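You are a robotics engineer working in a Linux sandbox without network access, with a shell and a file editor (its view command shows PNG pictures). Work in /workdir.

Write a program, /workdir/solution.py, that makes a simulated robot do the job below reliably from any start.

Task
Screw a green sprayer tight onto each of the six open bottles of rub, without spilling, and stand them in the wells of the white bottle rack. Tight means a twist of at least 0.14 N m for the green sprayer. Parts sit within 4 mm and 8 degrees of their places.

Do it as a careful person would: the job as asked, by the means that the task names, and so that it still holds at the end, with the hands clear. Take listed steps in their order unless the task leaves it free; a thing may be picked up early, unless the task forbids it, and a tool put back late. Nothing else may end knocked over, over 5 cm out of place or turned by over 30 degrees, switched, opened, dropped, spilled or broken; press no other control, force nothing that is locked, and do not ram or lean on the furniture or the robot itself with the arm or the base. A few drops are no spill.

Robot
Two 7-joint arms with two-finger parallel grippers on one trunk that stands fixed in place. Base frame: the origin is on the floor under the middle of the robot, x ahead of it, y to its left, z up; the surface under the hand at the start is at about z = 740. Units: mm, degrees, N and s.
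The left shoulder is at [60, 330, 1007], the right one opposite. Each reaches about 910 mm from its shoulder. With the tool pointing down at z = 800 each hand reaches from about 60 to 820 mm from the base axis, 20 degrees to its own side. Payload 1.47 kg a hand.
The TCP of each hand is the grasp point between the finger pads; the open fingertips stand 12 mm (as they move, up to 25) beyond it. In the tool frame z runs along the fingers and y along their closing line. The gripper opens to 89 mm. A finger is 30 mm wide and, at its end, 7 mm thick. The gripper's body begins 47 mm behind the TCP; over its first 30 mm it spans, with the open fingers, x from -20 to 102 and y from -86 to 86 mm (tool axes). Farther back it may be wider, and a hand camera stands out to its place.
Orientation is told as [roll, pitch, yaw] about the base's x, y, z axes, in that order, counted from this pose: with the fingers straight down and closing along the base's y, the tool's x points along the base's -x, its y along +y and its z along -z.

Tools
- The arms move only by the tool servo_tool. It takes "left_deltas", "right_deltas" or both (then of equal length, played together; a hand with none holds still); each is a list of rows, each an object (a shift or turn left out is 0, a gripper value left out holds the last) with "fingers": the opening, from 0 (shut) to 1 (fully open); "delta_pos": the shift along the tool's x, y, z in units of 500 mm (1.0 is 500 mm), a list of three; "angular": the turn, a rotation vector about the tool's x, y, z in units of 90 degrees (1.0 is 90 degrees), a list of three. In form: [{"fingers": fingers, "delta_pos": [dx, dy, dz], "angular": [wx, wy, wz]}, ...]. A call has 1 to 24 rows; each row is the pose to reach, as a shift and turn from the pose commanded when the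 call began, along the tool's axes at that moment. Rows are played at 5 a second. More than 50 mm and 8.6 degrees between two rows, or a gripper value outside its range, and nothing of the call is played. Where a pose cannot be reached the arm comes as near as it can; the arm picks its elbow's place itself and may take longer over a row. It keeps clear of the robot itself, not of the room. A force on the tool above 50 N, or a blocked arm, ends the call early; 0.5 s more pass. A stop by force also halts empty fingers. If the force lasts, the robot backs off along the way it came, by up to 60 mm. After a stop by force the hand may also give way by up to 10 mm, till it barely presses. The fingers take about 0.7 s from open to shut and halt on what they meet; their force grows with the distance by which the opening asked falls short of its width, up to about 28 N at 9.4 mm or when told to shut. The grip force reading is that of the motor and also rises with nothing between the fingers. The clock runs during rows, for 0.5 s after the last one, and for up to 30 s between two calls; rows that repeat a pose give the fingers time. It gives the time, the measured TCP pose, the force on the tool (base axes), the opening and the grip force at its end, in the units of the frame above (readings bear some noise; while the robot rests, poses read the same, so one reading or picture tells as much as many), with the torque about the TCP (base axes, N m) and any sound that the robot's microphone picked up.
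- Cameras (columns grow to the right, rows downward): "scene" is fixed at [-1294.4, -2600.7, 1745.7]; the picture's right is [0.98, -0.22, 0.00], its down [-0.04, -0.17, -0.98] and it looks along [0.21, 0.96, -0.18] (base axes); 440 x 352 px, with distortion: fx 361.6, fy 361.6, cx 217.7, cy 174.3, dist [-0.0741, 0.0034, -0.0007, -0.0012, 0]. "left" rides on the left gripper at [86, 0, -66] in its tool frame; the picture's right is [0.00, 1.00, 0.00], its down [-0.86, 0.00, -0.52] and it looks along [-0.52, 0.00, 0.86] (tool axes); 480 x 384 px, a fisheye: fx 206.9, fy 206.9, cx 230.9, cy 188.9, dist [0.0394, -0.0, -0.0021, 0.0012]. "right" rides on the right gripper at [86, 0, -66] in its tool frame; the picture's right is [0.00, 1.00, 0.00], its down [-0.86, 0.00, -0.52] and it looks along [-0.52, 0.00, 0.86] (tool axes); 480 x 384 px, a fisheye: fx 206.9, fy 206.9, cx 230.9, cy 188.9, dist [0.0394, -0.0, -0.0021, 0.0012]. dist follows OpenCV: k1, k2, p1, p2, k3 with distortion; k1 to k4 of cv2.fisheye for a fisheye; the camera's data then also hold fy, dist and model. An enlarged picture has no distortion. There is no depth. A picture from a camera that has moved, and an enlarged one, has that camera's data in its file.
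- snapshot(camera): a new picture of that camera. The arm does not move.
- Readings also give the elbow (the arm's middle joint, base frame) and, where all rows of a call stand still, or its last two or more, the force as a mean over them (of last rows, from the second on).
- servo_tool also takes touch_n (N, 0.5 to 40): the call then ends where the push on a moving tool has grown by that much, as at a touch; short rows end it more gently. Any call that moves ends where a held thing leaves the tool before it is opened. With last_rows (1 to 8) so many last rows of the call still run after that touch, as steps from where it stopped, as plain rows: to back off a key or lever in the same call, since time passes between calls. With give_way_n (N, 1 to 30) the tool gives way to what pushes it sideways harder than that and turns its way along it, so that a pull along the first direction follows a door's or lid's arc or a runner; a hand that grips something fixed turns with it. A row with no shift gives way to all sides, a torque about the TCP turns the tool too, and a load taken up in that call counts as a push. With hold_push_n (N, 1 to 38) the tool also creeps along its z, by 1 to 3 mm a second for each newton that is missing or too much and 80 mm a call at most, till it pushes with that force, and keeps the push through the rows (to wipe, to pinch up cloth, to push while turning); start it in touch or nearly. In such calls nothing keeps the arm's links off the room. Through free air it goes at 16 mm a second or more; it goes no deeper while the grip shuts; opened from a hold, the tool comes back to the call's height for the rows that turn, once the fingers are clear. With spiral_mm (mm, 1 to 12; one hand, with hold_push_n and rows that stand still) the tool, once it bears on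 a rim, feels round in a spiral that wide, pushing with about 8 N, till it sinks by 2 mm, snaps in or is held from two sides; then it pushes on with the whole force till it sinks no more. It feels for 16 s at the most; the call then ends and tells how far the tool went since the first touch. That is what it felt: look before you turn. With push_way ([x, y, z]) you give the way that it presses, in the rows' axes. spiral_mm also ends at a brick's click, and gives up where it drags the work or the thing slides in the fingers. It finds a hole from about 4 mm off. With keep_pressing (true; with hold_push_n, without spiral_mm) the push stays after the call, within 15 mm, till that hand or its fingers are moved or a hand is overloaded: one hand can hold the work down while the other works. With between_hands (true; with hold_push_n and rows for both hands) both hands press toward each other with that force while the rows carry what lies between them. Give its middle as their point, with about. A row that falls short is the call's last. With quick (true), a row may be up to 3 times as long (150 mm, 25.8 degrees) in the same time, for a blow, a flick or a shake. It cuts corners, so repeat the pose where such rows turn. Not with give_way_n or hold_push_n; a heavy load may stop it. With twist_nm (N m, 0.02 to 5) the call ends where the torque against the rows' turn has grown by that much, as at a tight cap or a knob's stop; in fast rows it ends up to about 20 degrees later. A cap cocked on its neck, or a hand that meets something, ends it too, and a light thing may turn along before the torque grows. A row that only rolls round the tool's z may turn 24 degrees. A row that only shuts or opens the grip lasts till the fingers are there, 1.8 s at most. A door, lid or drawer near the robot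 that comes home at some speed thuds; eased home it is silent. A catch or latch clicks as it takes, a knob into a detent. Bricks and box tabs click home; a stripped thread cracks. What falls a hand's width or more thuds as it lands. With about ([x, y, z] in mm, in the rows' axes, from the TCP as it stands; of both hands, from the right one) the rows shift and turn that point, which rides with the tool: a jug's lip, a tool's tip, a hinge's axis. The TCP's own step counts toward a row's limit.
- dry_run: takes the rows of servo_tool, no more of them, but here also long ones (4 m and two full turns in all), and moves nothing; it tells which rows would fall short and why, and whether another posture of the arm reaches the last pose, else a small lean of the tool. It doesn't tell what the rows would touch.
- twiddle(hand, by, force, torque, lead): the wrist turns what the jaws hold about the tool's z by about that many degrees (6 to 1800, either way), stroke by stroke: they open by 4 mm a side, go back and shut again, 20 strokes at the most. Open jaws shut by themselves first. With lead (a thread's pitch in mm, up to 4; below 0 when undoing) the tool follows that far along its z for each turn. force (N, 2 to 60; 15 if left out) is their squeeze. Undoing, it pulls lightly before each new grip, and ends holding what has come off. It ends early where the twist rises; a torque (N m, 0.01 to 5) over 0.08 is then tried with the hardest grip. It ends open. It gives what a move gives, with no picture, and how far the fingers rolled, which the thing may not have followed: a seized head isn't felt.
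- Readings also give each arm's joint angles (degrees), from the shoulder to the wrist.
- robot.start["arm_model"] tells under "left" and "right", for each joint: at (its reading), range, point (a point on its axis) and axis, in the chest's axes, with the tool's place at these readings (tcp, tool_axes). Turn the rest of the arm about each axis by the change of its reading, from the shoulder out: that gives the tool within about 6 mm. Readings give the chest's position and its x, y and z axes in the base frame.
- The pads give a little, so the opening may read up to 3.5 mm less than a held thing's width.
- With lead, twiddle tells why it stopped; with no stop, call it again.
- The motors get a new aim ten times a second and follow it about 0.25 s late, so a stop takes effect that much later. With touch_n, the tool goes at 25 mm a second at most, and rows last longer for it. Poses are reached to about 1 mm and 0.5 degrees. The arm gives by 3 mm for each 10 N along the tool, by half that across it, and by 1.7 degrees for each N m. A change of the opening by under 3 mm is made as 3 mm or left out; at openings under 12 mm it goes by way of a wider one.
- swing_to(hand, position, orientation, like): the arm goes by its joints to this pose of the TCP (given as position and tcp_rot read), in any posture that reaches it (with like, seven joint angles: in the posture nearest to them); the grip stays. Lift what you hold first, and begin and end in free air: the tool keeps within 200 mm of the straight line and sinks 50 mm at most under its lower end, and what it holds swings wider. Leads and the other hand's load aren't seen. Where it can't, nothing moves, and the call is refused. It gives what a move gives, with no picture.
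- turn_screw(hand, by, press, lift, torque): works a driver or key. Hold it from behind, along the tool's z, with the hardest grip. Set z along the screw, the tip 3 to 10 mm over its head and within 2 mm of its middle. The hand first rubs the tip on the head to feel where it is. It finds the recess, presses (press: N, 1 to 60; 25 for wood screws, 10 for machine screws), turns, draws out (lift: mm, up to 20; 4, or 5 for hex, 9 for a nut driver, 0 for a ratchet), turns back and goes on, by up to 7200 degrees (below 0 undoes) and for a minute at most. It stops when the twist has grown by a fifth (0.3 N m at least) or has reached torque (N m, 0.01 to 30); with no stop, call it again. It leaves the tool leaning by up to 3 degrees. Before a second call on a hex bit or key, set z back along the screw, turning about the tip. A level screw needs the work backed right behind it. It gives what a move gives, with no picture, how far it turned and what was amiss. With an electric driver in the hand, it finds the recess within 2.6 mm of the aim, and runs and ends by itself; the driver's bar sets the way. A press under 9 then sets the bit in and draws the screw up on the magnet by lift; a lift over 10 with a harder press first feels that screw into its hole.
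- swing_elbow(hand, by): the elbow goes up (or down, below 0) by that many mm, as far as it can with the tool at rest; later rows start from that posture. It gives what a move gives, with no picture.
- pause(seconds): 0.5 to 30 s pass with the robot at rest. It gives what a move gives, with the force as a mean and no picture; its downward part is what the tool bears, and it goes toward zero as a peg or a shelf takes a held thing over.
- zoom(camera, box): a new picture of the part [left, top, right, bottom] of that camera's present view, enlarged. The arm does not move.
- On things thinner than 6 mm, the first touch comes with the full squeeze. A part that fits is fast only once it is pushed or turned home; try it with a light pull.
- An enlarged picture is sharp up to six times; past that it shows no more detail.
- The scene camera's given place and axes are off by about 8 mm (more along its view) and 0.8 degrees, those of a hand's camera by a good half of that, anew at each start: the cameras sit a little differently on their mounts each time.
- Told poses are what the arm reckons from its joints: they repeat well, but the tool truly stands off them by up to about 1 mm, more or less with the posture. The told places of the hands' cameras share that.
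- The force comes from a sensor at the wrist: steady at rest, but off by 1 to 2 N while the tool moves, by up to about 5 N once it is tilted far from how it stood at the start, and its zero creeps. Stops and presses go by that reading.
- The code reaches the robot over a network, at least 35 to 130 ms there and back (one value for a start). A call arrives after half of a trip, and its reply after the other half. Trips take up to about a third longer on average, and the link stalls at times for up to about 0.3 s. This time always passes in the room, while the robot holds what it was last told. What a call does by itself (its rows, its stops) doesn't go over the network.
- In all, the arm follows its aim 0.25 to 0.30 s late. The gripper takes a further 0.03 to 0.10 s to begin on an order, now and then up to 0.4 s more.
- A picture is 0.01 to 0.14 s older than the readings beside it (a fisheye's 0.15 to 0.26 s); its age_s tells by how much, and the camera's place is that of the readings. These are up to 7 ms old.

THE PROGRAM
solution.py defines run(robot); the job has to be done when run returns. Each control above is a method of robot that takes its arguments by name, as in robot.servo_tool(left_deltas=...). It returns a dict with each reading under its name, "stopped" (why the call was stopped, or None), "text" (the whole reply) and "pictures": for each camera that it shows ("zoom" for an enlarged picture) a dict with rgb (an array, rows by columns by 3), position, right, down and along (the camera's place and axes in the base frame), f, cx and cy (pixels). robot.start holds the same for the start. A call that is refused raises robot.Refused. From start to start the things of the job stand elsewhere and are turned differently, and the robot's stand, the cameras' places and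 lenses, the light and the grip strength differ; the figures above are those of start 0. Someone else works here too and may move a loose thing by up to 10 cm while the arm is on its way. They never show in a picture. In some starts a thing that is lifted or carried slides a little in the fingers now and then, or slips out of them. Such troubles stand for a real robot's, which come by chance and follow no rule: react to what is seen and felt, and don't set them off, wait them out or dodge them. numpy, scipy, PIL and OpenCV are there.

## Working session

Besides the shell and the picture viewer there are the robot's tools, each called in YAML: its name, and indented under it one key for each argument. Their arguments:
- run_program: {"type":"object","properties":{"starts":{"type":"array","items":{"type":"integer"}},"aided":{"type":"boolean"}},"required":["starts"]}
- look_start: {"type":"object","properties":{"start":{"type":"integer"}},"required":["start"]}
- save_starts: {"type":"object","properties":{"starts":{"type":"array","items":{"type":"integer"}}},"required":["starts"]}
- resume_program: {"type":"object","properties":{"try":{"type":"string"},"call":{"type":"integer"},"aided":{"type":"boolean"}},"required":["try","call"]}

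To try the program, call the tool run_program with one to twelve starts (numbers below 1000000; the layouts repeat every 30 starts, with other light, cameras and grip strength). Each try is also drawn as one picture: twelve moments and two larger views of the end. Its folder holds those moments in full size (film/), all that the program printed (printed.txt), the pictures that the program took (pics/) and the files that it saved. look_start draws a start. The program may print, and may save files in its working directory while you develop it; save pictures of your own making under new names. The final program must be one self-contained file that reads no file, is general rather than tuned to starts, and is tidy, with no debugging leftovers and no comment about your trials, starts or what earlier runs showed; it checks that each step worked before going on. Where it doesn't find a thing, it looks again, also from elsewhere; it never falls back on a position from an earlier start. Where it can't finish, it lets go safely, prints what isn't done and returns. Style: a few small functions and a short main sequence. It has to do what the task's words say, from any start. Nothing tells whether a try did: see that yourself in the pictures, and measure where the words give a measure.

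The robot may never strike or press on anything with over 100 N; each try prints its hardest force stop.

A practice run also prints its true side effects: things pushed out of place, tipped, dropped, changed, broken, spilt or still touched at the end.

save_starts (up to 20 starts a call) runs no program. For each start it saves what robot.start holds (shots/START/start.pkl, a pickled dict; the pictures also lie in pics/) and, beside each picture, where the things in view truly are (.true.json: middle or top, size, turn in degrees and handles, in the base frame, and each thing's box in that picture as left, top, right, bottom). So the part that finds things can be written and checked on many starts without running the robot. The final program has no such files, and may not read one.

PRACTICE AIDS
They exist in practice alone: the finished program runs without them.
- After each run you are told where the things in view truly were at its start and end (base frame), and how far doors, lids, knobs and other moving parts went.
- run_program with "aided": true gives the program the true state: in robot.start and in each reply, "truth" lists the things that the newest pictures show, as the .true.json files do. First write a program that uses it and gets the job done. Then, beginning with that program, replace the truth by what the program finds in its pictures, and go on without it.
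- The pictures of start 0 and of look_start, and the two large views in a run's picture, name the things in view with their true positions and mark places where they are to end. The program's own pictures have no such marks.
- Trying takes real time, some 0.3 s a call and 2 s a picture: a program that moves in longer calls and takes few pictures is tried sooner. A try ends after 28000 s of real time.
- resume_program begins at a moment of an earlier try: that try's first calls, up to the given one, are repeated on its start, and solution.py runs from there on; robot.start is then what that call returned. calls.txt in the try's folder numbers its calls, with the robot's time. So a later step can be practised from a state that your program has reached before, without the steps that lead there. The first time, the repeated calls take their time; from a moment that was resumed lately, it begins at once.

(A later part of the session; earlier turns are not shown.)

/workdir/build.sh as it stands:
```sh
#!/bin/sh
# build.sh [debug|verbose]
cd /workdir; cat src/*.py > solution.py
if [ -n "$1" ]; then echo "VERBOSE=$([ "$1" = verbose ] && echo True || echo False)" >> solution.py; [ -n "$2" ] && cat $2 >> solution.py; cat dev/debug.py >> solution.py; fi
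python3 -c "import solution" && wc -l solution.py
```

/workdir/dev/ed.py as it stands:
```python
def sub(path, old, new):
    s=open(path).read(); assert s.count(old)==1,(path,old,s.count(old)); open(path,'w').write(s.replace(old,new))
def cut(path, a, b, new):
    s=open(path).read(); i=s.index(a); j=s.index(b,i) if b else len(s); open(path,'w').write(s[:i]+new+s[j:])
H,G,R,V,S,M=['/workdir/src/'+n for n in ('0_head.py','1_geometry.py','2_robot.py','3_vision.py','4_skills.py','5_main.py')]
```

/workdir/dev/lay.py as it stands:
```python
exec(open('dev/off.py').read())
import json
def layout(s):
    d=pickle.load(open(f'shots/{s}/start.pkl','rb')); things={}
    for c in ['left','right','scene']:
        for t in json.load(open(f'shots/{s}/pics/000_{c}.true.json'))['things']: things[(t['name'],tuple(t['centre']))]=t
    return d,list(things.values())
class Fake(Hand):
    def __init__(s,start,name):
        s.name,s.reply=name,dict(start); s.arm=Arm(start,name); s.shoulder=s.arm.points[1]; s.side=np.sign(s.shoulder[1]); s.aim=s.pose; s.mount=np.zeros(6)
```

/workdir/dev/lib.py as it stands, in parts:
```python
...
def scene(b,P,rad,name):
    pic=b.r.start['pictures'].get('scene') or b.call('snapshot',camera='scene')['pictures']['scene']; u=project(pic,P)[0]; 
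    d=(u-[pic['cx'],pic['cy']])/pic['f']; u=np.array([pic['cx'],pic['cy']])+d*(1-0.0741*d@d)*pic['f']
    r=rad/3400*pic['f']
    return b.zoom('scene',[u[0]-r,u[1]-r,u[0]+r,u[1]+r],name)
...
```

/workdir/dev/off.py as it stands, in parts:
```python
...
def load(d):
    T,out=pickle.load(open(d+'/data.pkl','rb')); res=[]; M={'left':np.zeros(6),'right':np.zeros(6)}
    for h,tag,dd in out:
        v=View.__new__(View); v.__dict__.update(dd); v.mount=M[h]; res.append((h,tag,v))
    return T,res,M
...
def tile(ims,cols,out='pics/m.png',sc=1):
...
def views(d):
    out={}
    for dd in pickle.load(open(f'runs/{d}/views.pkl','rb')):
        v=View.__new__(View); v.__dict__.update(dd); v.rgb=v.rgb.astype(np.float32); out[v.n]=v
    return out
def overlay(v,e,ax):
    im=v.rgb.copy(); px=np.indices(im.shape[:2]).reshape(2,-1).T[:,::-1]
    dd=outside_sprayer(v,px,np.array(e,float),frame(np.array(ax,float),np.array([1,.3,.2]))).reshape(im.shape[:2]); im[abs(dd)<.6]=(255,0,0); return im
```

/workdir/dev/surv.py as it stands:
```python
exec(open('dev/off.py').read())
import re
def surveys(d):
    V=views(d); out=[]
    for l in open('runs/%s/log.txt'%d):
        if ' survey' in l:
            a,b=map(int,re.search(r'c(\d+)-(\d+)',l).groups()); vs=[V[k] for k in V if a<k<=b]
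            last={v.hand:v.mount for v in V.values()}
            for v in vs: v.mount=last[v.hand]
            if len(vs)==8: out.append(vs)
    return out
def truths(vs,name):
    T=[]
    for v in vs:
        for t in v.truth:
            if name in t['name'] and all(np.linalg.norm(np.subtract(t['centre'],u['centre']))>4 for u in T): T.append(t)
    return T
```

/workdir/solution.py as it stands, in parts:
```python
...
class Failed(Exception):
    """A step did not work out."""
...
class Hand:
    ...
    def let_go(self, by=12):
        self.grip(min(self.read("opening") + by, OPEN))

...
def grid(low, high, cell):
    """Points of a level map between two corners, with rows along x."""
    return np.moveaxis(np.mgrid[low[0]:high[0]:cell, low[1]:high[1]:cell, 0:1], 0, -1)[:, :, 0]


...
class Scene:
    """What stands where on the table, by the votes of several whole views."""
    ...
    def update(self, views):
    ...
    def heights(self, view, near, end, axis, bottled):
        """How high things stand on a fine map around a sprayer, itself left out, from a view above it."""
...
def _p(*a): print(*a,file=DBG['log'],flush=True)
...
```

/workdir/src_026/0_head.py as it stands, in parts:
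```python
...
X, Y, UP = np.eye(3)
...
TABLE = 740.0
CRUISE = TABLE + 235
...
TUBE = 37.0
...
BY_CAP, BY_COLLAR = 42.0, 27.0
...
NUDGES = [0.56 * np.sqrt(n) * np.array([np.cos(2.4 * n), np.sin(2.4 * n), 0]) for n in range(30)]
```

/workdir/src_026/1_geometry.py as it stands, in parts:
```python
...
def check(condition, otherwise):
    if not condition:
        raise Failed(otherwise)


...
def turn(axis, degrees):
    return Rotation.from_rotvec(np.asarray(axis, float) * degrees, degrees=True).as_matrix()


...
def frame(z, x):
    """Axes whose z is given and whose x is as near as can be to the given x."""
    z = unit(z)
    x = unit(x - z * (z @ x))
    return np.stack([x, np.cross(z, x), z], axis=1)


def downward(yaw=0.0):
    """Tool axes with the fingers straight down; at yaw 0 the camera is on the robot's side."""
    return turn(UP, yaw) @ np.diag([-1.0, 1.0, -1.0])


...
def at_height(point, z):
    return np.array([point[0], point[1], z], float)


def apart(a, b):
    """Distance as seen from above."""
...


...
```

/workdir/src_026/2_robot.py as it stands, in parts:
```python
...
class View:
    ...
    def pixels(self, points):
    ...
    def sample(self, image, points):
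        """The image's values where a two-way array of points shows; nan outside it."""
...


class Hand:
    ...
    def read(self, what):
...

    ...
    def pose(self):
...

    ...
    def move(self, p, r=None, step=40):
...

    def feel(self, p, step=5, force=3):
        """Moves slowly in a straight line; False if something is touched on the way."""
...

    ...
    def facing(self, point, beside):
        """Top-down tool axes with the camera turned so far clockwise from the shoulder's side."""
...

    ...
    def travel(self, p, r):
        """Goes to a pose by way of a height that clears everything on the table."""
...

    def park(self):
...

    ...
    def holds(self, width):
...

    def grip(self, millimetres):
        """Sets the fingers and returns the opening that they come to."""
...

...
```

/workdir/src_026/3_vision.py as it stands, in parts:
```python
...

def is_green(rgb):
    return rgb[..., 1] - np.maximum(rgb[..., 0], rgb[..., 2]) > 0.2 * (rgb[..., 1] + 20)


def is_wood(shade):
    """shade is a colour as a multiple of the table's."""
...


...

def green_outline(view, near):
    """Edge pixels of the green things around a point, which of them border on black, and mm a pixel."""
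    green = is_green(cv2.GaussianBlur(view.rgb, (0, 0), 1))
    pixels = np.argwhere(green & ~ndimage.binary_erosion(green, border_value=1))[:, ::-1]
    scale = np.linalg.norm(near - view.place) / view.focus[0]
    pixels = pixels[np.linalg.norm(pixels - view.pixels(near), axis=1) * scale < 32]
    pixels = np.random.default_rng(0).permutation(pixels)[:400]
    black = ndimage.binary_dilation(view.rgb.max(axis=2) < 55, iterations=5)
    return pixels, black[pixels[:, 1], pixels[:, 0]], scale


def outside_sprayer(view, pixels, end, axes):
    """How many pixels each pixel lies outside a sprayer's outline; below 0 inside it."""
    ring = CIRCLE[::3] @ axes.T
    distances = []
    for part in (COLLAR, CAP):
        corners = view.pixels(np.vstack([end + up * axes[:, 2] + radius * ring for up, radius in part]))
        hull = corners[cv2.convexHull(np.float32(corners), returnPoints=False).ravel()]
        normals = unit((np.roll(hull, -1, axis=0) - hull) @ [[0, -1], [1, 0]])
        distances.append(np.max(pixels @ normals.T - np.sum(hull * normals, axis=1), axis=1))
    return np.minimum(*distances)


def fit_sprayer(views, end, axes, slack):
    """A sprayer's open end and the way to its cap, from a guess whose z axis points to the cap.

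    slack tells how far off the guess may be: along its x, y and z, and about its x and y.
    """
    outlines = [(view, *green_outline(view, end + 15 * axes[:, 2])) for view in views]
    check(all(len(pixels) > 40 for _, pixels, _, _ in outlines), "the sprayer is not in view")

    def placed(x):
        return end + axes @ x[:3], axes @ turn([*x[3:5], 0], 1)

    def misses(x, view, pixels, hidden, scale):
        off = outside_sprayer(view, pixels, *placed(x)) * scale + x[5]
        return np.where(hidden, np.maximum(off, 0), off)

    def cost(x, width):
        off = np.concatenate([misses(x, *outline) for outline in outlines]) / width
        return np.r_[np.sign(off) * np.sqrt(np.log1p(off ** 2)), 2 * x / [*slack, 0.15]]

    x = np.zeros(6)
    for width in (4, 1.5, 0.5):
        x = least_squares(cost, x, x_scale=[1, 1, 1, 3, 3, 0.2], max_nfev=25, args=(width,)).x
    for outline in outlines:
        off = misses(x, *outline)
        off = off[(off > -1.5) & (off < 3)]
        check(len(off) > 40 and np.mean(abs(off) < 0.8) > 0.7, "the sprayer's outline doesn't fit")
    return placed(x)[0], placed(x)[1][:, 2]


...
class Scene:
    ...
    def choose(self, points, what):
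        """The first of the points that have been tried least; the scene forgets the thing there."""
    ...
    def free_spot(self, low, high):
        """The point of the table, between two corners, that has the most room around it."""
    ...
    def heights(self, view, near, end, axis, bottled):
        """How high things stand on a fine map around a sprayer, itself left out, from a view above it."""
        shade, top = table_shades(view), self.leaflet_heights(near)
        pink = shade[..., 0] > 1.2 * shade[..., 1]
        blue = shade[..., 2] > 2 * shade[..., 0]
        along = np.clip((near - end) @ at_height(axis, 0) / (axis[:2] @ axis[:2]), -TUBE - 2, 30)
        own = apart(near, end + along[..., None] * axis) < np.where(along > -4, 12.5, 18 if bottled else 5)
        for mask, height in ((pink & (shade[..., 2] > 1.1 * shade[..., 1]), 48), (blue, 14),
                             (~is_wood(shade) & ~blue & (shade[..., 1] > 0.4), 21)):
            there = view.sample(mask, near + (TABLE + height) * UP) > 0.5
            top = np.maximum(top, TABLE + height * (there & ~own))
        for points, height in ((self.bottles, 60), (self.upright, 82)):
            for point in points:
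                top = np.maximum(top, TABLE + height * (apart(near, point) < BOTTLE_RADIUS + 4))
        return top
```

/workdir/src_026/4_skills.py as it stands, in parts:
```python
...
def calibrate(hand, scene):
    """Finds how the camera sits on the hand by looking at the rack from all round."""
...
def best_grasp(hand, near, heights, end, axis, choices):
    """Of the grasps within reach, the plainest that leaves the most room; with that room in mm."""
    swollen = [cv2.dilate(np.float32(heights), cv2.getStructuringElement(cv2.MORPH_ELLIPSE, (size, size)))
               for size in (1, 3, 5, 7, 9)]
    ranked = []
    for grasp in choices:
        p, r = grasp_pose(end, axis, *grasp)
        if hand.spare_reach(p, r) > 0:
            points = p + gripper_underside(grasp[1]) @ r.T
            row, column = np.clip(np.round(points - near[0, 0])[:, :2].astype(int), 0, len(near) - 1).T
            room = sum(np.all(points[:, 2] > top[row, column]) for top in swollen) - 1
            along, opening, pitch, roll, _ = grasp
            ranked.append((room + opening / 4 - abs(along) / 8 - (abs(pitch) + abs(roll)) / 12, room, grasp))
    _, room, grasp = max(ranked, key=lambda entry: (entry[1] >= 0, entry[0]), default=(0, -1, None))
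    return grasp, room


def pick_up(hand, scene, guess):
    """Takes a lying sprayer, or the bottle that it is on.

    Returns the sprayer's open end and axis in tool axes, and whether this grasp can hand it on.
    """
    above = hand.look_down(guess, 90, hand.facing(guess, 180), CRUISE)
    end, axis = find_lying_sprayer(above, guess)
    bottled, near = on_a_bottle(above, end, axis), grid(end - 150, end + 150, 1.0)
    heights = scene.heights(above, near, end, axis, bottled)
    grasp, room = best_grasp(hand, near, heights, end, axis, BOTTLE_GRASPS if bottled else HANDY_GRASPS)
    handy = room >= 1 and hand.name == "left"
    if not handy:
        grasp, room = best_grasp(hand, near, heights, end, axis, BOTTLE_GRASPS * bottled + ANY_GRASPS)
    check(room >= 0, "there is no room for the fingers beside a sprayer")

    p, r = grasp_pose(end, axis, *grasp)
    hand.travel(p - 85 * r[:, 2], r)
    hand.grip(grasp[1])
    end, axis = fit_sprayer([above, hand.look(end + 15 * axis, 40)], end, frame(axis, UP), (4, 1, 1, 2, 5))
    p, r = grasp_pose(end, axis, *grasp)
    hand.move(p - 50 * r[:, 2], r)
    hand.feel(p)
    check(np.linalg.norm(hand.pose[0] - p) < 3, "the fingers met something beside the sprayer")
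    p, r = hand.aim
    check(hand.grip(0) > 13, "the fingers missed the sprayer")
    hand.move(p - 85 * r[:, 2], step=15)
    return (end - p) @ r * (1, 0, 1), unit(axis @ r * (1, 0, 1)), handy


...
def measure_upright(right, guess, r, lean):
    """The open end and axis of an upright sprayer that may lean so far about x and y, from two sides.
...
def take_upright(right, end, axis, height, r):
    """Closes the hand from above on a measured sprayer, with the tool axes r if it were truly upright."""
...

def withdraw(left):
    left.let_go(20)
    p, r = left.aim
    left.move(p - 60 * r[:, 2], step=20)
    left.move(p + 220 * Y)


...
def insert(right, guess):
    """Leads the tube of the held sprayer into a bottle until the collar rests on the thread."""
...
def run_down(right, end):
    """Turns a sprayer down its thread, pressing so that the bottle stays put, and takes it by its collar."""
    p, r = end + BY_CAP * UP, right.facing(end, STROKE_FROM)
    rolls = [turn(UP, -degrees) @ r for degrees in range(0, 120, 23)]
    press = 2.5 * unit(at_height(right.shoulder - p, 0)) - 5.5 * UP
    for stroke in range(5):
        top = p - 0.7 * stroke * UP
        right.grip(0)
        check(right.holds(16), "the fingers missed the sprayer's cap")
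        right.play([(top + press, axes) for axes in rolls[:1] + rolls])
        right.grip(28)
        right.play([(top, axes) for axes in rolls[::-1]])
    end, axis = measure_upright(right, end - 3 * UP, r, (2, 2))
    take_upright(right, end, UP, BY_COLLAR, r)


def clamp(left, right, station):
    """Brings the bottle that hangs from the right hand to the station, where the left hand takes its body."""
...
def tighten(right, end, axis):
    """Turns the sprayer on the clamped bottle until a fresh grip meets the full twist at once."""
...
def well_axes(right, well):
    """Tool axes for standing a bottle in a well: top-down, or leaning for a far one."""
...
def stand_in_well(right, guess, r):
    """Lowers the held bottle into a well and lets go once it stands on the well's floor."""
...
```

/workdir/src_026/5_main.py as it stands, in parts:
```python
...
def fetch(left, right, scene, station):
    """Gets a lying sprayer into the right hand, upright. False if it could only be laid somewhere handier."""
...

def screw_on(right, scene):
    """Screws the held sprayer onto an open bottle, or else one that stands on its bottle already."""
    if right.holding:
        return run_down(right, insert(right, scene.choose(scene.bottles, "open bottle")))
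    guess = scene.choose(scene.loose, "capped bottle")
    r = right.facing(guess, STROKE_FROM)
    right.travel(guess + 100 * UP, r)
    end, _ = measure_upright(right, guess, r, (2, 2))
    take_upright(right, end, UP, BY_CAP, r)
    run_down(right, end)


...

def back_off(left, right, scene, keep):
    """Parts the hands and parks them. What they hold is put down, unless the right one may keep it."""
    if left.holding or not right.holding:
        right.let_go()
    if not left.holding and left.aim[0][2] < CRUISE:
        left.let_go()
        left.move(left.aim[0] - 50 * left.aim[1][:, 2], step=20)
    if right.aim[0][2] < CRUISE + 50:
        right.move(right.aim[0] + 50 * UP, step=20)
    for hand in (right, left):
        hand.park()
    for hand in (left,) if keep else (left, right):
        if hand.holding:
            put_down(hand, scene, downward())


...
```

View /workdir/pics/m.png

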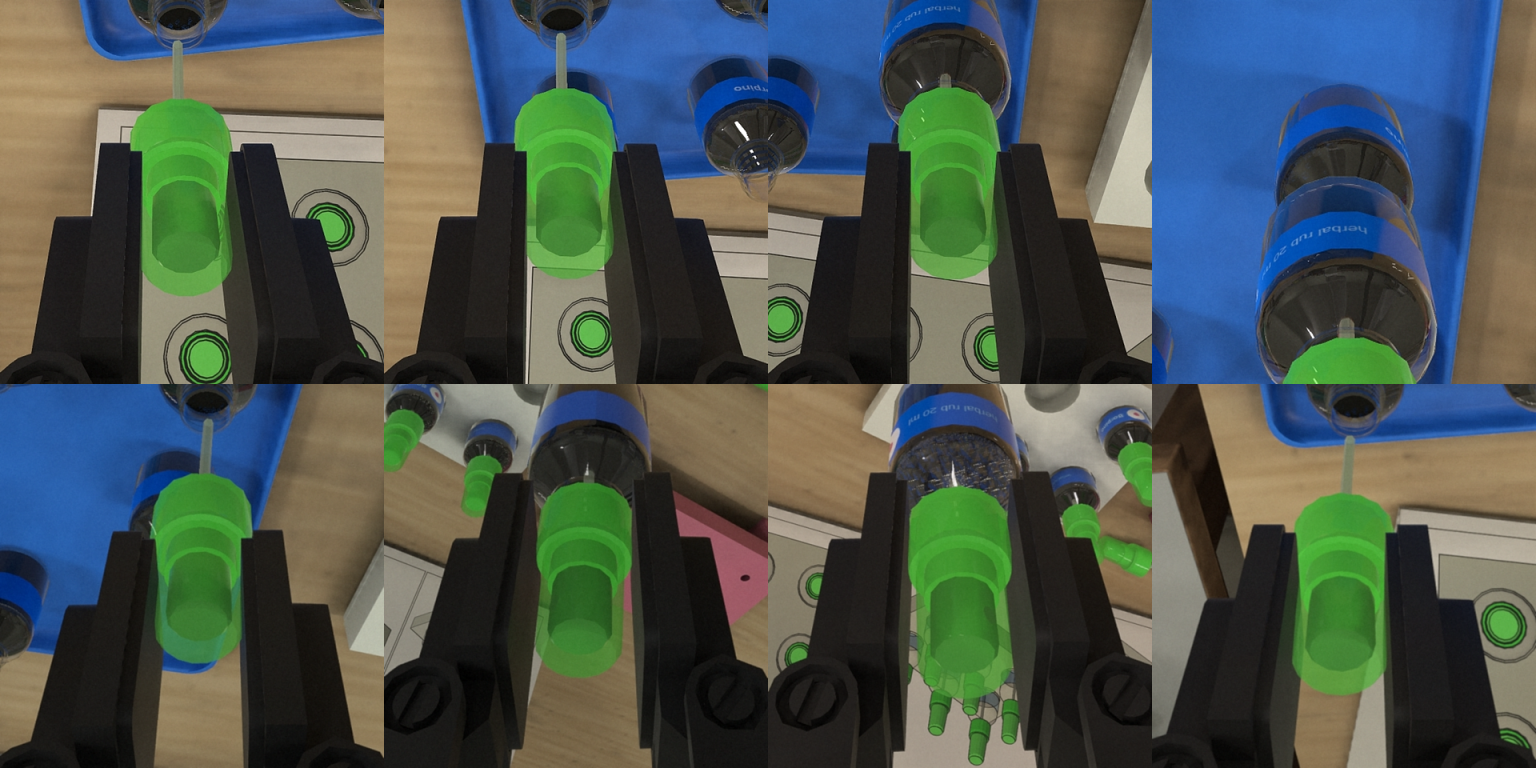

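```bash
cd /workdir; grep -v TOUCH runs/026_start69/log.txt | grep -E 'survey|pick_up|best_grasp|put_down|present' | cut -c1-260; echo; grep -v TOUCH runs/026_start83/log.txt | grep -B5 -A3 '!! c218' | cut -c1-260;  grep -v TOUCH runs/026_start69/log.txt | grep -B4 '!! c401' | cut -c1-260; cat > /tmp/t.py <<'E'
exec(open('dev/off.py').read())
for s in (61,62,64,67,69,77,78,82,83,85,86,88):
    V=views('026_start%d'%s); last={}; o=[]
    for k,v in V.items():
        for t in v.truth:
            if t['name'] in ('green sprayer','open bottle of rub'): continue
            c=np.array(t['centre']); n=t['name']
            if n in last and np.linalg.norm(last[n]-c)>2.5: o.append('%s c%d %s->%s'%(n,k,last[n],c)); last[n]=c
            last.setdefault(n,c)
    print(s,o)
E
python3 /tmp/t.py
```

```text
  c8-36 t55 r62 survey -> Scene(rack [582.  90.] b[[558, -128], [610, -62], [550, -70], [498, -136], [618, -120], [490, -78]] lying [[690, 410, 751], [544, 248, 751], [416, 86, 751], [458, 206, 751], [532, 424, 751], [678, 114, 751]] up [])
  c90-90 t147 r146 best_grasp -> ((-2,30,0,0,1),-1)
  c90-90 t147 r146 best_grasp -> ((16,30,0,0,1),4)
  c87-99 t160 r156 pick_up(left,[544. 250. 751.]) -> ([15.9 -0.  16.6],[-0.992, 0.0, 0.123],False)
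  c99-107 t179 r171 put_down -> None
  c110-138 t226 r208 survey -> Scene(rack [584.  92.] b[[490, -78], [558, -128], [498, -136], [618, -120], [550, -70], [610, -62]] lying [[690, 410, 751], [414, 88, 751], [378, -14, 751], [680, 116, 751], [456, 208, 751], [532, 430, 751]] up [])
  c141-141 t233 r213 best_grasp -> ((-2,30,0,0,1),4)
  c138-150 t247 r222 pick_up(left,[690. 410. 751.]) -> ([-2.   0.  15.8],[-0.992, 0.0, 0.124],True)
  c150-155 t253 r229 present -> None
  c273-273 t430 r424 best_grasp -> ((-2,30,0,0,1),4)
  c270-282 t443 r437 pick_up(left,[414.  88. 751.]) -> ([-2.  -0.  16.4],[-0.993, -0.0, 0.122],True)
  c282-286 t451 r445 present -> None
  c404-404 t628 r890 best_grasp -> ((-2,30,0,0,1),4)
  !! c401-412 t640 pick_up(left,[378. -14. 751.]) failed: the fingers missed the sprayer
  c419-447 t695 r1013 survey -> Scene(rack [584.  92.] b[[498, -138], [618, -120], [550, -70], [610, -62]] lying [[402, 60, 751], [532, 430, 751], [456, 208, 751], [680, 120, 751]] up [[610, 98], [600, 148]])
  c450-450 t703 r1027 best_grasp -> ((-2,30,0,0,1),4)
  c447-459 t717 r1051 pick_up(left,[402.  60. 751.]) -> ([-2.   0.  15.1],[-0.991, 0.0, 0.132],True)
  c459-463 t725 r1065 present -> None
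  c581-581 t900 r1431 best_grasp -> ((-2,30,0,0,1),4)
  c578-590 t915 r1457 pick_up(left,[532. 430. 751.]) -> ([-2.  -0.  16.2],[-0.992, 0.0, 0.126],True)
  c590-594 t923 r1473 present -> None
  c712-712 t1101 r1835 best_grasp -> ((-2,30,0,0,1),4)
  c709-721 t1114 r1859 pick_up(left,[456. 208. 751.]) -> ([-2.   0.  15.6],[-0.992, 0.0, 0.126],True)
  c721-725 t1121 r1871 present -> None
  c843-843 t1297 r2243 best_grasp -> ((-2,30,0,-6,1),4)
  c840-852 t1312 r2280 pick_up(left,[680. 120. 751.]) -> ([-2.   0.  18.8],[-0.993, 0.0, 0.116],True)
  c852-856 t1318 r2297 present -> None
  c974-1002 t1539 r3321 survey -> Scene(rack [584.  92.] b[] lying [] up [[568, 36], [558, 86], [620, 46], [610, 98], [548, 138], [600, 150]])

  c221-221 t348 r592 fit_sprayer -> ([554.  250.1 752.3],[0.965, -0.229, -0.126]) | true [552.0, 250.0, 752.0] tilt 97
  c221-221 t348 r592 on_a_bottle -> False
  c221-221 t348 r592 best_grasp -> ((-2,30,0,0,1),-1)
  c221-221 t348 r593 best_grasp -> ((6,27,0,0,1),4)
  c226-226 t357 r604 fit_sprayer -> ([553.9 250.  751.8],[0.965, -0.232, -0.122]) | true [552.0, 250.0, 752.0] tilt 97
  !! c218-229 t362 pick_up(left,[568. 246. 751.]) failed: the fingers missed the sprayer
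  c229-235 t370 r621 back_off -> None
  c235-263 t415 r686 survey -> Scene(rack [634. 112.] b[[520, -62], [460, -50], [448, -106], [568, -130], [510, -118]] lying [[724, -32, 751], [508, 198, 751], [642, 6, 751], [528, 288, 751], [478, 66, 751]] up [[688, 130]])
  c267-267 t424 r697 fit_sprayer -> ([731.6 -22.8 752.4],[-0.646, -0.752, -0.13]) | true [732.0, -22.0, 752.0] tilt 97
  c404-404 t628 r890 fit_sprayer -> ([377.8 -25.8 752.3],[-0.018, 0.992, -0.127]) | true [378.0, -27.0, 752.0] tilt 97
  c404-404 t628 r890 on_a_bottle -> False
  c404-404 t628 r890 best_grasp -> ((-2,30,0,0,1),4)
  c409-409 t634 r901 fit_sprayer -> ([377.9 -25.8 752.1],[-0.018, 0.991, -0.13]) | true [378.0, -27.0, 752.0] tilt 97
  !! c401-412 t640 pick_up(left,[378. -14. 751.]) failed: the fingers missed the sprayer
61 []
62 []
64 []
67 []
69 ['pink sprayer holder c114 [618. 281. 764.]->[609. 279. 764.]']
77 []
78 []
82 []
83 []
85 []
86 []
88 []
```

```bash
cd /workdir; cat > /tmp/t.py <<'E'
exec(open('dev/off.py').read())
V=views('026_start69'); ims=[V[k].rgb for k in V if 88<k<100]
V=views('026_start83'); ims+=[V[k].rgb for k in V if 218<k<229]
tile(ims,4,sc=.8)
E
python3 /tmp/t.py; grep -B12 -A3 'c99-107' runs/026_start69/log.txt | cut -c1-200; sed -n 87,108p runs/026_start69/calls.txt | tr '\n' ';'
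```

```text
  c87-87 t138 r134 dark_disc -> [608.4  98.4 761. ]
  c87-87 t138 r134 dark_disc -> [557.6  88.6 761. ]
  c87-87 t138 r134 dark_disc -> [598.6 149.3 761. ]
  c87-87 t138 r134 dark_disc -> [547.8 139.5 761. ]
  c61-87 t138 r141 calibrate -> None
  c90-90 t147 r146 fit_sprayer -> ([556.7 249.2 752.4],[-0.974, 0.191, -0.123]) | true [558.0, 249.0, 752.0] tilt 97
  c90-90 t147 r146 on_a_bottle -> False
  c90-90 t147 r146 best_grasp -> ((-2,30,0,0,1),-1)
  c90-90 t147 r146 best_grasp -> ((16,30,0,0,1),4)
  c95-95 t153 r150 fit_sprayer -> ([556.7 249.5 750.9],[-0.973, 0.195, -0.123]) | true [558.0, 249.0, 752.0] tilt 97
  c87-99 t160 r156 pick_up(left,[544. 250. 751.]) -> ([15.9 -0.  16.6],[-0.992, 0.0, 0.123],False)
      c103 left servo_tool TOUCH  [376.4, -9.8, 767.1] F [-0.1, 0.1, 0.2] M [-0.01, -0.03, -0.01] op 19.9 g 27.9 rot [-0.1, -0.1, 89.8]
  c99-107 t179 r171 put_down -> None
  c107-110 t182 r173 back_off -> None
  c110-138 t226 r208 survey -> Scene(rack [584.  92.] b[[490, -78], [558, -128], [498, -136], [618, -120], [550, -70], [610, -62]] lying [[690, 410, 751], [414, 88, 751], [378, -14, 751], [680, 116, 7
  c141-141 t233 r213 fit_sprayer -> ([702.4 409.3 752.3],[-0.978, 0.169, -0.124]) | true [704.0, 409.0, 752.0] tilt 97
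87 138.3 s swing_to;88 146.0 s swing_to;89 147.2 s pause;90 147.3 s zoom;91 149.0 s swing_to;92 150.6 s servo_tool;93 152.0 s servo_tool;94 153.2 s pause;95 153.2 s zoom;96 154.3 s servo_tool;97 157.2 s servo_tool;98 158.2 s servo_tool;99 160.2 s servo_tool;100 161.8 s servo_tool;101 164.2 s swing_to;102 166.7 s servo_tool;103 170.9 s servo_tool;104 171.9 s servo_tool;105 174.0 s servo_tool;106 176.6 s swing_to;107 179.0 s swing_to;108 180.6 s servo_tool;
```

View /workdir/pics/m.png

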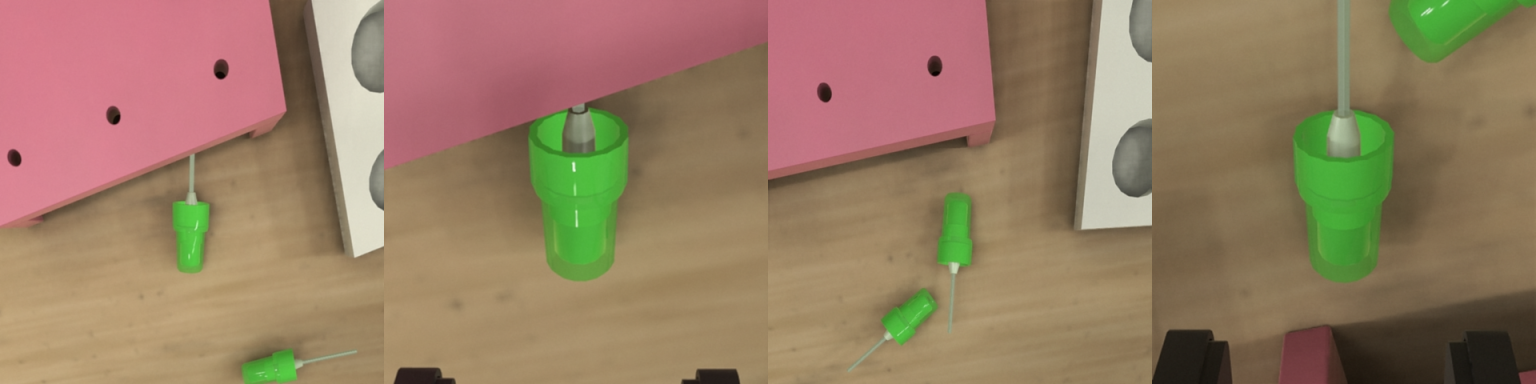

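```bash
cd /workdir; grep -rih -m2 -E 'thud|heard|sound|click|crack' runs/*/printed.txt runs/*/log.txt | cut -c1-250 | sort | uniq -c | sort -rn | head; python3 - <<'E'
import pickle
d=pickle.load(open('shots/0/start.pkl','rb')); print(list(d.keys())); print(d['text'][:1500])
E
```

```text
      1 heard: thud
      1       c4 left servo_tool stop:  ['heard: thud'] [400.2, 84.4, 950.9] F [-0.6, -0.4, -0.2] op 60.0
['stopped', 'text', 'time', 'left_position', 'left_tcp_rot', 'left_ft_force', 'left_moment', 'left_opening', 'left_grip_force', 'left_joint angles', 'left_elbow', 'right_position', 'right_tcp_rot', 'right_ft_force', 'right_moment', 'right_opening', 'right_grip_force', 'right_joint angles', 'right_elbow', 'chest position', 'chest axes', 'pictures', 'arm_model']
time: 0.0
left_position: [422.5, 188.8, 1077.4]
left_tcp_rot: [0.0, 0.0, 0.0]
left_ft_force: [0.0, 0.0, 0.0]
left_moment: [0.0, 0.0, 0.0]
left_opening: 88.9
left_grip_force: 0.1
left_joint angles: [58.1, -20.7, -30.3, 116.3, -10.3, 81.9, -149.1]
left_elbow: [50.0, 396.1, 1296.9]
right_position: [380.7, -93.3, 1083.3]
right_tcp_rot: [0.0, 0.0, 0.0]
right_ft_force: [0.0, 0.0, 0.0]
right_moment: [0.0, 0.0, 0.0]
right_opening: 88.9
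right_grip_force: 0.0
right_joint angles: [45.9, -15.7, -8.0, 113.9, -2.2, 81.7, -141.5]
right_elbow: [45.1, -356.0, 1303.0]
chest position: [-0.0, -0.1, 1007.0]
chest axes: [[1.0, 0.0, 0.0], [0.0, 1.0, 0.0], [0.0, 0.0, 1.0]]
```

```bash
cd /workdir; python3 - <<'E'
exec(open('dev/ed.py').read())
cut(V,"def green_outline(","def outside_sprayer(",'''def green_outline(view, near):
    """Edge pixels of the green thing at a point, which of them border on black, and mm a pixel."""
    blobs, _ = ndimage.label(is_green(cv2.GaussianBlur(view.rgb, (0, 0), 1)))
    scale = np.linalg.norm(near - view.place) / view.focus[0]
    distance = np.linalg.norm(np.indices(blobs.shape).T - view.pixels(near)[::-1], axis=-1).T * scale
    there = blobs[(distance < 14) & (blobs > 0)]
    check(len(there) > 200, "the sprayer is not in view")
    green = blobs == np.argmax(np.bincount(there))
    edge = green & ~ndimage.binary_erosion(ndimage.binary_fill_holes(green), border_value=1) & (distance < 32)
    rows, columns = np.random.default_rng(0).permutation(np.argwhere(edge))[:400].T
    black = ndimage.binary_dilation(view.rgb.max(axis=2) < 55, iterations=5)
    return np.c_[columns, rows], black[rows, columns], scale


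''')
sub(V,'''    check(all(len(pixels) > 40 for _, pixels, _, _ in outlines), "the sprayer is not in view")
''','')
E
cat > dev/fits.py <<'E'
exec(open('dev/off.py').read())
import re
def fits(d):
    """(kind, views, guess end, guess axes, slack, old result or None, true centre) for the fits of a run"""
    V=views(d); L=open(f'runs/{d}/log.txt').read().split('\n'); K=sorted(V); out=[]; rng=np.random.default_rng(1)
    for i,l in enumerate(L):
        m=re.search(r'c(\d+)-(\d+) t\d+ (r\d+ )?fit_sprayer(.*)',l)
        if not m: continue
        k=int(m[1]); v=V[k]; prev=V[K[K.index(k)-1]]; nxt=L[i+1]
        r=re.search(r'-> \(\[(.*?)\],\[(.*?)\]\)',l); old=(np.array(r[1].split(),float),np.array(eval(r[2]))) if r else None
        g=old[0] if old else np.array(re.search(r'\),\[(.*?)\]',l)[1].split(),float)
        T=[np.array(t['centre']) for t in v.truth if t['name']=='green sprayer']; t=min(T,key=lambda c:np.linalg.norm(c-g)) if T else g
        if ' hang' in nxt:
            h=v.pose[0][2]-t[2]; out.append(('hang',[v],v.pose[0]-(42 if h>37 else 27)*UP,np.eye(3),(.3,.3,6,1,1),old,t,k))
        elif old is None: continue
        elif 'on_a_bottle' in nxt: out.append(('lie1',[v],g+rng.normal(0,1.5,3)*(1,1,0),frame(turn(UP,rng.normal(0,4))@old[1],UP),(1,5,5,10,1),old,t,k))
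        elif 'pick_up' in nxt: out.append(('lie2',[prev,v],g+rng.normal(0,.5,3),frame(old[1],UP),(4,1,1,2,5),old,t,k))
        else: out.append(('up',[prev,v],g+rng.normal(0,2,3),np.eye(3),(5,5,5,6,.5) if abs(old[1][1])>.02 else (5,5,5,2,2),old,t,k))
    return out
E
cat > /tmp/t.py <<'E'
exec(open('dev/fits.py').read())
from multiprocessing import Pool
def one(s):
    o=[]; E={}
    for kind,vs,g,ax,sl,old,t,k in fits('026_start%d'%s):
        try: e,a=fit_sprayer(vs,g,ax,sl)
        except Failed as f: o.append('%s c%d FAILED %s'%(kind,k,f)); continue
        E.setdefault(kind,[]).append(e-t)
        if old is None or np.linalg.norm(e-old[0])>1.2: o.append('%s c%d new %s old %s'%(kind,k,e-t,old[0]-t if old else None))
    return s,o,{k:np.std(v,axis=0).round(1).tolist() for k,v in E.items()}
with Pool(6) as p:
    for s,o,E in p.map(one,(61,62,64,67,69,77,78,82,83,85,86,88)): print(s,E,*o,sep='\n    ')
E
nproc; time python3 /tmp/t.py
```

```text
2
61
    {'lie1': [0.9, 0.9, 0.1], 'lie2': [0.8, 0.9, 0.5], 'up': [0.3, 0.3, 0.3], 'hang': [0.5, 0.4, 0.5]}
    lie2 c493 FAILED the sprayer's outline doesn't fit
62
    {'lie1': [1.5, 1.5, 0.1], 'lie2': [1.4, 1.6, 0.5], 'up': [0.2, 0.3, 0.5], 'hang': [0.5, 0.3, 0.6]}
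64
    {'lie1': [1.0, 1.3, 1.8], 'lie2': [1.1, 1.3, 0.4], 'up': [0.4, 0.2, 0.4], 'hang': [1.2, 1.0, 1.1]}
67
    {'lie1': [1.1, 1.3, 0.1], 'lie2': [1.1, 1.4, 0.3], 'up': [0.6, 0.3, 0.4], 'hang': [0.7, 0.5, 0.7]}
    hang c259 new [ 0.24 -0.08  1.59] old [-0.1  0.5  8.8]
    hang c305 new [0.96 0.41 1.2 ] old [ 0.6  1.2 14.5]
    hang c347 new [0.12 0.54 1.35] old [-0.2  1.3 15.8]
69
    {'lie1': [1.1, 1.2, 0.2], 'lie2': [1.1, 1.2, 0.6], 'up': [0.2, 0.3, 0.4], 'hang': [0.3, 0.5, 0.4]}
77
    {'lie1': [1.3, 1.0, 0.2], 'lie2': [1.3, 0.8, 0.5], 'up': [0.3, 0.3, 0.4], 'hang': [0.3, 0.4, 0.3]}
    up c747 FAILED the sprayer's outline doesn't fit
78
    {'lie1': [1.9, 1.3, 0.2], 'lie2': [1.8, 1.3, 0.3], 'up': [0.2, 0.3, 0.4], 'hang': [0.5, 0.3, 0.5]}
82
    {'lie1': [1.4, 1.1, 0.2], 'lie2': [1.4, 1.1, 0.4], 'up': [0.3, 0.3, 0.4], 'hang': [0.4, 0.3, 0.4]}
83
    {'lie1': [1.3, 1.3, 0.1], 'lie2': [1.2, 1.2, 0.4], 'up': [0.4, 0.3, 0.4], 'hang': [0.4, 0.4, 0.8]}
85
    {'lie1': [0.9, 1.6, 0.2], 'lie2': [0.8, 1.6, 0.4], 'up': [0.3, 0.3, 0.4], 'hang': [0.5, 0.3, 0.5]}
86
    {'lie1': [1.2, 1.5, 0.2], 'lie2': [1.1, 1.6, 0.6], 'up': [0.2, 0.3, 0.3], 'hang': [0.7, 0.4, 0.5]}
    hang c562 new [-1.06  0.82  1.93] old None
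88
    {'lie1': [1.2, 1.4, 0.2], 'lie2': [1.1, 1.4, 0.6], 'up': [0.2, 0.3, 0.4], 'hang': [0.4, 0.3, 0.5]}
real	0m31.789s
user	0m56.663s
sys	0m5.516s
```

```bash
cd /workdir; cat > /tmp/t.py <<'E'
exec(open('dev/fits.py').read())
ims=[]
for s,kk in ((61,493),(77,747)):
    for kind,vs,g,ax,sl,old,t,k in fits('026_start%d'%s):
        if k==kk:
            for v in vs:
                im=overlay(v,*old); px,h,sc=green_outline(v,g+15*ax[:,2]); im[px[:,1],px[:,0]]=np.where(h[:,None],(0,0,255),(255,255,255)); ims.append(im)
                off=outside_sprayer(v,px,old[0],frame(old[1],np.array([1,.3,.2])))*sc; off=np.where(h,np.maximum(off,0),off); off=off[(off>-1.5)&(off<3)]; print(len(off),np.mean(abs(off)<.8))
tile(ims,4,sc=.8)
E
python3 /tmp/t.py
```

```text
185 0.6324324324324324
312 0.8589743589743589
153 0.7908496732026143
288 0.9861111111111112
```

View /workdir/pics/m.png

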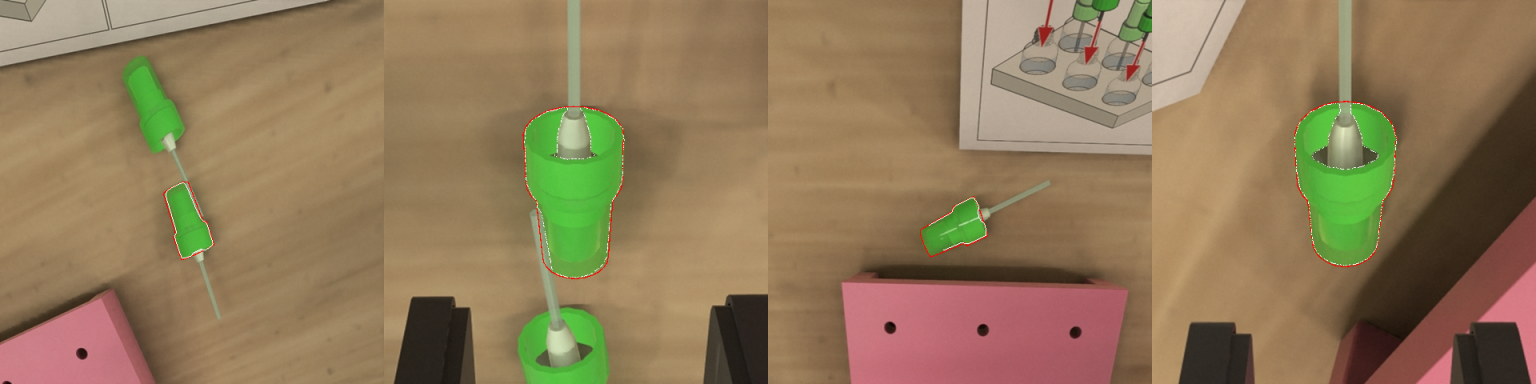

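```bash
cd /workdir; python3 - <<'E'
exec(open('dev/ed.py').read())
sub(V,"np.mean(abs(off) < 0.8) > 0.7,","np.mean(abs(off) < 0.8) > 0.55,")
# the holder's plate is never left out of the height map
cut(V,"        pink = shade[..., 0] > 1.2","        for points, height in ((self.bottles",'''        pink = (shade[..., 0] > 1.2 * shade[..., 1]) & (shade[..., 2] > 1.1 * shade[..., 1])
        blue = shade[..., 2] > 2 * shade[..., 0]
        along = np.clip((near - end) @ at_height(axis, 0) / (axis[:2] @ axis[:2]), -TUBE - 2, 30)
        other = apart(near, end + along[..., None] * axis) > np.where(along > -4, 12.5, 18 if bottled else 5)
        for mask, height, counts in ((pink, 48, True), (blue, 14, other),
                                     (~is_wood(shade) & ~blue & (shade[..., 1] > 0.4), 21, other)):
            there = view.sample(mask, near + (TABLE + height) * UP) > 0.5
            top = np.maximum(top, TABLE + height * (there & counts))
''')
sub(V,"def is_green(rgb):",'''def under(points, near):
    """The cells of a map with a 1 mm grid that lie under some points."""
    return tuple(np.clip(np.round(points - near[0, 0])[:, :2].astype(int), 0, len(near) - 1).T)


def is_green(rgb):''')
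sub(S,'''            row, column = np.clip(np.round(points - near[0, 0])[:, :2].astype(int), 0, len(near) - 1).T
            room = sum(np.all(points[:, 2] > top[row, column]) for top in swollen) - 1
''','''            cells = under(points, near)
            room = sum(np.all(points[:, 2] > top[cells]) for top in swollen) - 1
''')
sub(S,"def pick_up(hand",'''def way_out(near, heights, end, axis):
    """The least level shift that draws a lying sprayer from under the holder's plate."""
    body, clear = end + np.arange(-TUBE, 35, 4)[:, None] * axis, ndimage.maximum_filter(heights, 9) < TABLE + 40
    return next((20 * nudge for nudge in NUDGES if clear[under(body + 20 * nudge, near)].all()), NUDGES[0])


def pick_up(hand''')
sub(S,'''    hand.move(p - 85 * r[:, 2], step=15)
''','''    if (aside := way_out(near, heights, end, axis)).any():
        hand.move(p - 20 * r[:, 2], step=10)
        hand.feel(hand.aim[0] + aside)
    hand.move(hand.aim[0] - 85 * r[:, 2], step=15)
''')
sub(S,'''    for stroke in range(5):
        top = p - 0.7''','''    right.grip(28)
    right.move(p, r)
    for stroke in range(5):
        top = p - 0.7''')
E
sed -n '/^def clamp/,/^def tighten/p' src/4_skills.py
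```

```text
def clamp(left, right, station):
    """Brings the bottle that hangs from the right hand to the station, where the left hand takes its body."""
    r = frame(-Y, -UP)
    left.travel(station + 220 * Y - 24 * UP, r)
    left.grip(50)
    right.rise()
    right.move(station + BY_COLLAR * UP, right.facing(station, STROKE_FROM))
    right.move(station + hang(right) * UP)
    left.move(station + 50 * Y - 24 * UP)
    check(left.feel(station + 8 * Y - 24 * UP), "the left hand met something on its way to the bottle")
    left.grip(16)
    check(left.holds(29), "no bottle came along with the sprayer")


def tighten(right, end, axis):
```

```bash
cd /workdir; python3 - <<'E'
exec(open('dev/ed.py').read())
sub(S,'''    """Brings the bottle that hangs from the right hand to the station, where the left hand takes its body."""
''','''    """Brings the right hand's sprayer to the station, where the left hand takes the bottle under it, if any."""
''')
sub(S,'''    check(left.holds(29), "no bottle came along with the sprayer")
''','''    if not left.holds(29):
        withdraw(left)
    return left.holding
''')
sub(S,"def withdraw(left):",'''def take_standing(right, scene):
    """Takes a sprayer that stands outside the rack by its collar, with the fingers clear of its neighbours."""
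    guess = scene.choose(scene.loose, "standing sprayer")

    def room(r):
        fingers = guess + np.outer((-22, 22), r[:, 1])
        return min([40] + [apart(fingers, other).min() for other in scene.bottles + scene.upright])

    r = max((right.facing(guess, beside) for beside in (15, 60, 105, 150)), key=room)
    right.travel(guess + 100 * UP, r)
    take_upright(right, *measure_upright(right, guess, r, (3, 3)), BY_COLLAR, r)


def withdraw(left):''')
cut(M,"def screw_on(","def back_off(",'''def screw_on(right, scene, station):
    """Screws the held sprayer onto the nearest open bottle, so that nothing is carried over the others."""
    bottle = scene.choose(sorted(scene.bottles, key=lambda b: apart(b, station)), "open bottle")
    run_down(right, insert(right, bottle))


def tighten_and_rack(left, right, scene, station):
    """Tightens the sprayer on the clamped bottle and stands the bottle in the farthest free well."""
    end, axis = measure_upright(right, station, downward(), (2, 0.5))
    tighten(right, end, axis)
    well = scene.choose(sorted(scene.free_wells, key=lambda w: -apart(w, right.shoulder)), "free well")
    r = well_axes(right, well)
    right.move(right.aim[0], right.facing(station, 105))
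    take_upright(right, end, axis, BY_COLLAR, r)
    withdraw(left)
    left.park()
    stand_in_well(right, well, r)
    scene.upright.append(well)
    right.park()


def work(left, right, scene):
    """Carries the job on from whatever the right hand holds, for as long as the scene stays true."""
    for hand in (left, right):
        if not hand.calibrated:
            calibrate(hand, scene)
    while scene.free_wells:
        station = at_height(scene.free_spot((400, -20), (500, 120)), CRUISE)
        if scene.loose and not right.holding:
            take_standing(right, scene)
        elif not right.holding:
            if not fetch(left, right, scene, station):
                return
            if right.holds(16):
                screw_on(right, scene, station)
        while not clamp(left, right, station):
            screw_on(right, scene, station)
        tighten_and_rack(left, right, scene, station)


''')
E
cat dev/mount3.py; cat dev/x5.py | head -40; grep -n "" runs/021_start3/calls.txt | sed -n 160,170p
```

```text
ML=[-0.3499, 2.3242, 4.4128, 0.2679, 0.4986, 0.6161]
MR=[1.3705, -1.0895, 4.9517, 0.0231, -0.151, -0.0843]
ML=[-0.3499, 2.3242, 4.4128, 0.2679, 0.4986, 0.6161]
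MR=[1.3705, -1.0895, 4.9517, 0.0231, -0.151, -0.0843]
def run(robot):
    R=Hand(robot,'right'); L=Hand(robot,'left'); L.mount[:]=ML; R.mount[:]=MR
    R.move(R.aim[0]+50*UP); R.park()
    put_down(L,np.array([380,60,0.]),downward(60)); 
    for k in range(2):
        L.look(); b=min([t for t in DBG['truth'] if 'green' in t['name']],key=lambda t:apart(t['centre'],[380,60])); print(b)
        b=np.array(b['centre']); L.look_down(b,90,L.facing(b,180),CRUISE)
    L.park()
    for b in ([439.7,-166],[560,-171.6],[442.7,-108],[503.7,-110.7],[563.2,-113.7]):
        f=np.array([*b,744.]); R.travel(f+(MOUTH+TUBE+12+BY_CAP)*UP,R.facing(f,STROKE_FROM)); R.grip(16); R.look(f+SHOULDER*UP,40)
    sc=survey(L,R)
160:160 289.8 s servo_tool
161:161 289.9 s zoom
162:162 293.2 s servo_tool
163:163 293.3 s zoom
164:164 295.3 s servo_tool
165:165 296.5 s servo_tool
166:166 298.9 s servo_tool
167:167 300.0 s servo_tool
168:168 301.1 s servo_tool
169:169 302.1 s servo_tool
170:170 303.1 s servo_tool
```

```bash
cd /workdir; cat > dev/faults.py <<'E'

# ---- fault injection (development only)
import sys
FI=dict(racked=0,plan=None,stop=3,done=set())
class Enough(BaseException): pass
def _drop(hand,why):
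    _p('  ## FAULT',why,'at',hand.pose[0]); hand.let_go(14); hand.grip(0); raise Failed('injected '+why)
def _due(name):
    if FI['plan'] and FI['racked']<len(FI['plan']) and FI['plan'][FI['racked']]==name and FI['racked'] not in FI['done']:
        FI['done'].add(FI['racked']); return True
def _hook(name,before=None,after=None):
    f=globals()[name]
    def g(*a,**k):
        if before: before(*a)
        r=f(*a,**k)
        if after: after(*a)
        return r
    globals()[name]=g
def _fail(why): _p('  ## FAULT',why); raise Failed('injected '+why)
def _caller(): return [f.name for f in __import__('traceback').extract_stack()]
_hook('pick_up',after=lambda h,*a: _due('pick') and _drop(h,'pick'))
_hook('present',after=lambda h,*a: _due('present') and _drop(h,'present'))
_hook('insert',before=lambda h,*a: _due('bare') and _drop(h,'bare'),after=lambda h,*a: _due('seated') and _fail('seated'))
def _hang(h):
    c=_caller()
    if 'insert' in c and _due('overbottle'): _drop(h,'overbottle')
    if 'clamp' in c and _due('station'): _drop(h,'station')
    if 'stand_in_well' in c and _due('overrack'): h.move(h.aim[0]+(14,9,0)); _drop(h,'overrack')
    if 'stand_in_well' in c and _due('lowrack'): h.move(h.aim[0]+(9,-6,-80)); _drop(h,'lowrack')
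    if 'stand_in_well' in c and _due('wellfail'): _fail('wellfail')
_hook('hang',after=_hang)
def _lift(h,*a):
    for n,z in (('lift60',60),('lift110',110)):
        if _due(n): h.move(h.aim[0]+z*UP,turn(X,4)@h.aim[1]); _drop(h,n)
_hook('run_down',after=_lift)
_hook('clamp',after=lambda l,r,*a: _due('clamped') and _fail('clamped'))
def _racked(*a):
    FI['racked']+=1
    if FI['racked']>=FI['stop']: raise Enough()
_hook('stand_in_well',before=lambda h,*a: _due('tight') and (h.move(h.aim[0],turn(X,25)@h.aim[1]),_drop(h,'tight')),after=_racked)
PLANS=[('lift60','seated','pick'),('lift110','present','wellfail'),('clamped','bare','lowrack'),('overbottle','station','overrack'),
       ('overrack','lift110','tight'),('lift110','lowrack','overbottle'),('station','clamped','present'),('tight','overbottle','lift60'),
       ('lift60','overrack','bare'),('lowrack','lift110','station'),('seated','tight','lift110'),('lift110','pick','overrack')]
RACKS=__RACKS__
_run0=run
def run(robot):
    c=[t['centre'] for t in robot.start['truth'] if 'rack' in t['name']][0]
    FI['plan']=PLANS[int(np.argmin(apart(np.array(RACKS),c)))]; print(FI['plan'])
    try: _run0(robot)
    except Enough: print('enough')
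E
cat > /tmp/t.py <<'E'
exec(open('dev/lay.py').read())
L=[0,3,5,6,8,10,11,12,14,15,20,24]
R=[[t['centre'][:2] for t in layout(s)[1] if 'rack' in t['name']][0] for s in L]
open('/tmp/faults.py','w').write(open('dev/faults.py').read().replace('__RACKS__',str(R))); print(R,[60+s for s in L])
E
python3 /tmp/t.py; ./build.sh debug /tmp/faults.py; python3 -m pyflakes solution.py 2>/dev/null | head
cat > /tmp/t.py <<'E'
exec(open('dev/surv.py').read())
for d,k,e,a in (('026_start69',90,[556.7,249.2,752.4],[-0.974, 0.191, -0.123]),('026_start83',221,[554.,250.1,752.3],[0.965, -0.229, -0.126]),('026_start69',404,[377.8,-25.8,752.3],[-0.018, 0.992, -0.127])):
    sc=Scene(); sc.update(surveys(d)[0]); v=views(d)[k]; e,a=np.array(e),np.array(a); near=grid(e-150,e+150,1.); h=sc.heights(v,near,e,a,False); print(way_out(near,h,e,a))
E
python3 /tmp/t.py
```

```text
[[519.0, 9.0], [530.0, 43.0], [377.0, 107.0], [394.0, 158.0], [351.0, 145.0], [421.0, 142.0], [491.0, -12.0], [487.0, 34.0], [490.0, 155.0], [530.0, -19.0], [370.0, 17.0], [517.0, 65.0]] [60, 63, 65, 66, 68, 70, 71, 72, 74, 75, 80, 84]
1110 solution.py
[-31.06  12.81   0.  ]
[0. 0. 0.]
[0. 0. 0.]
```

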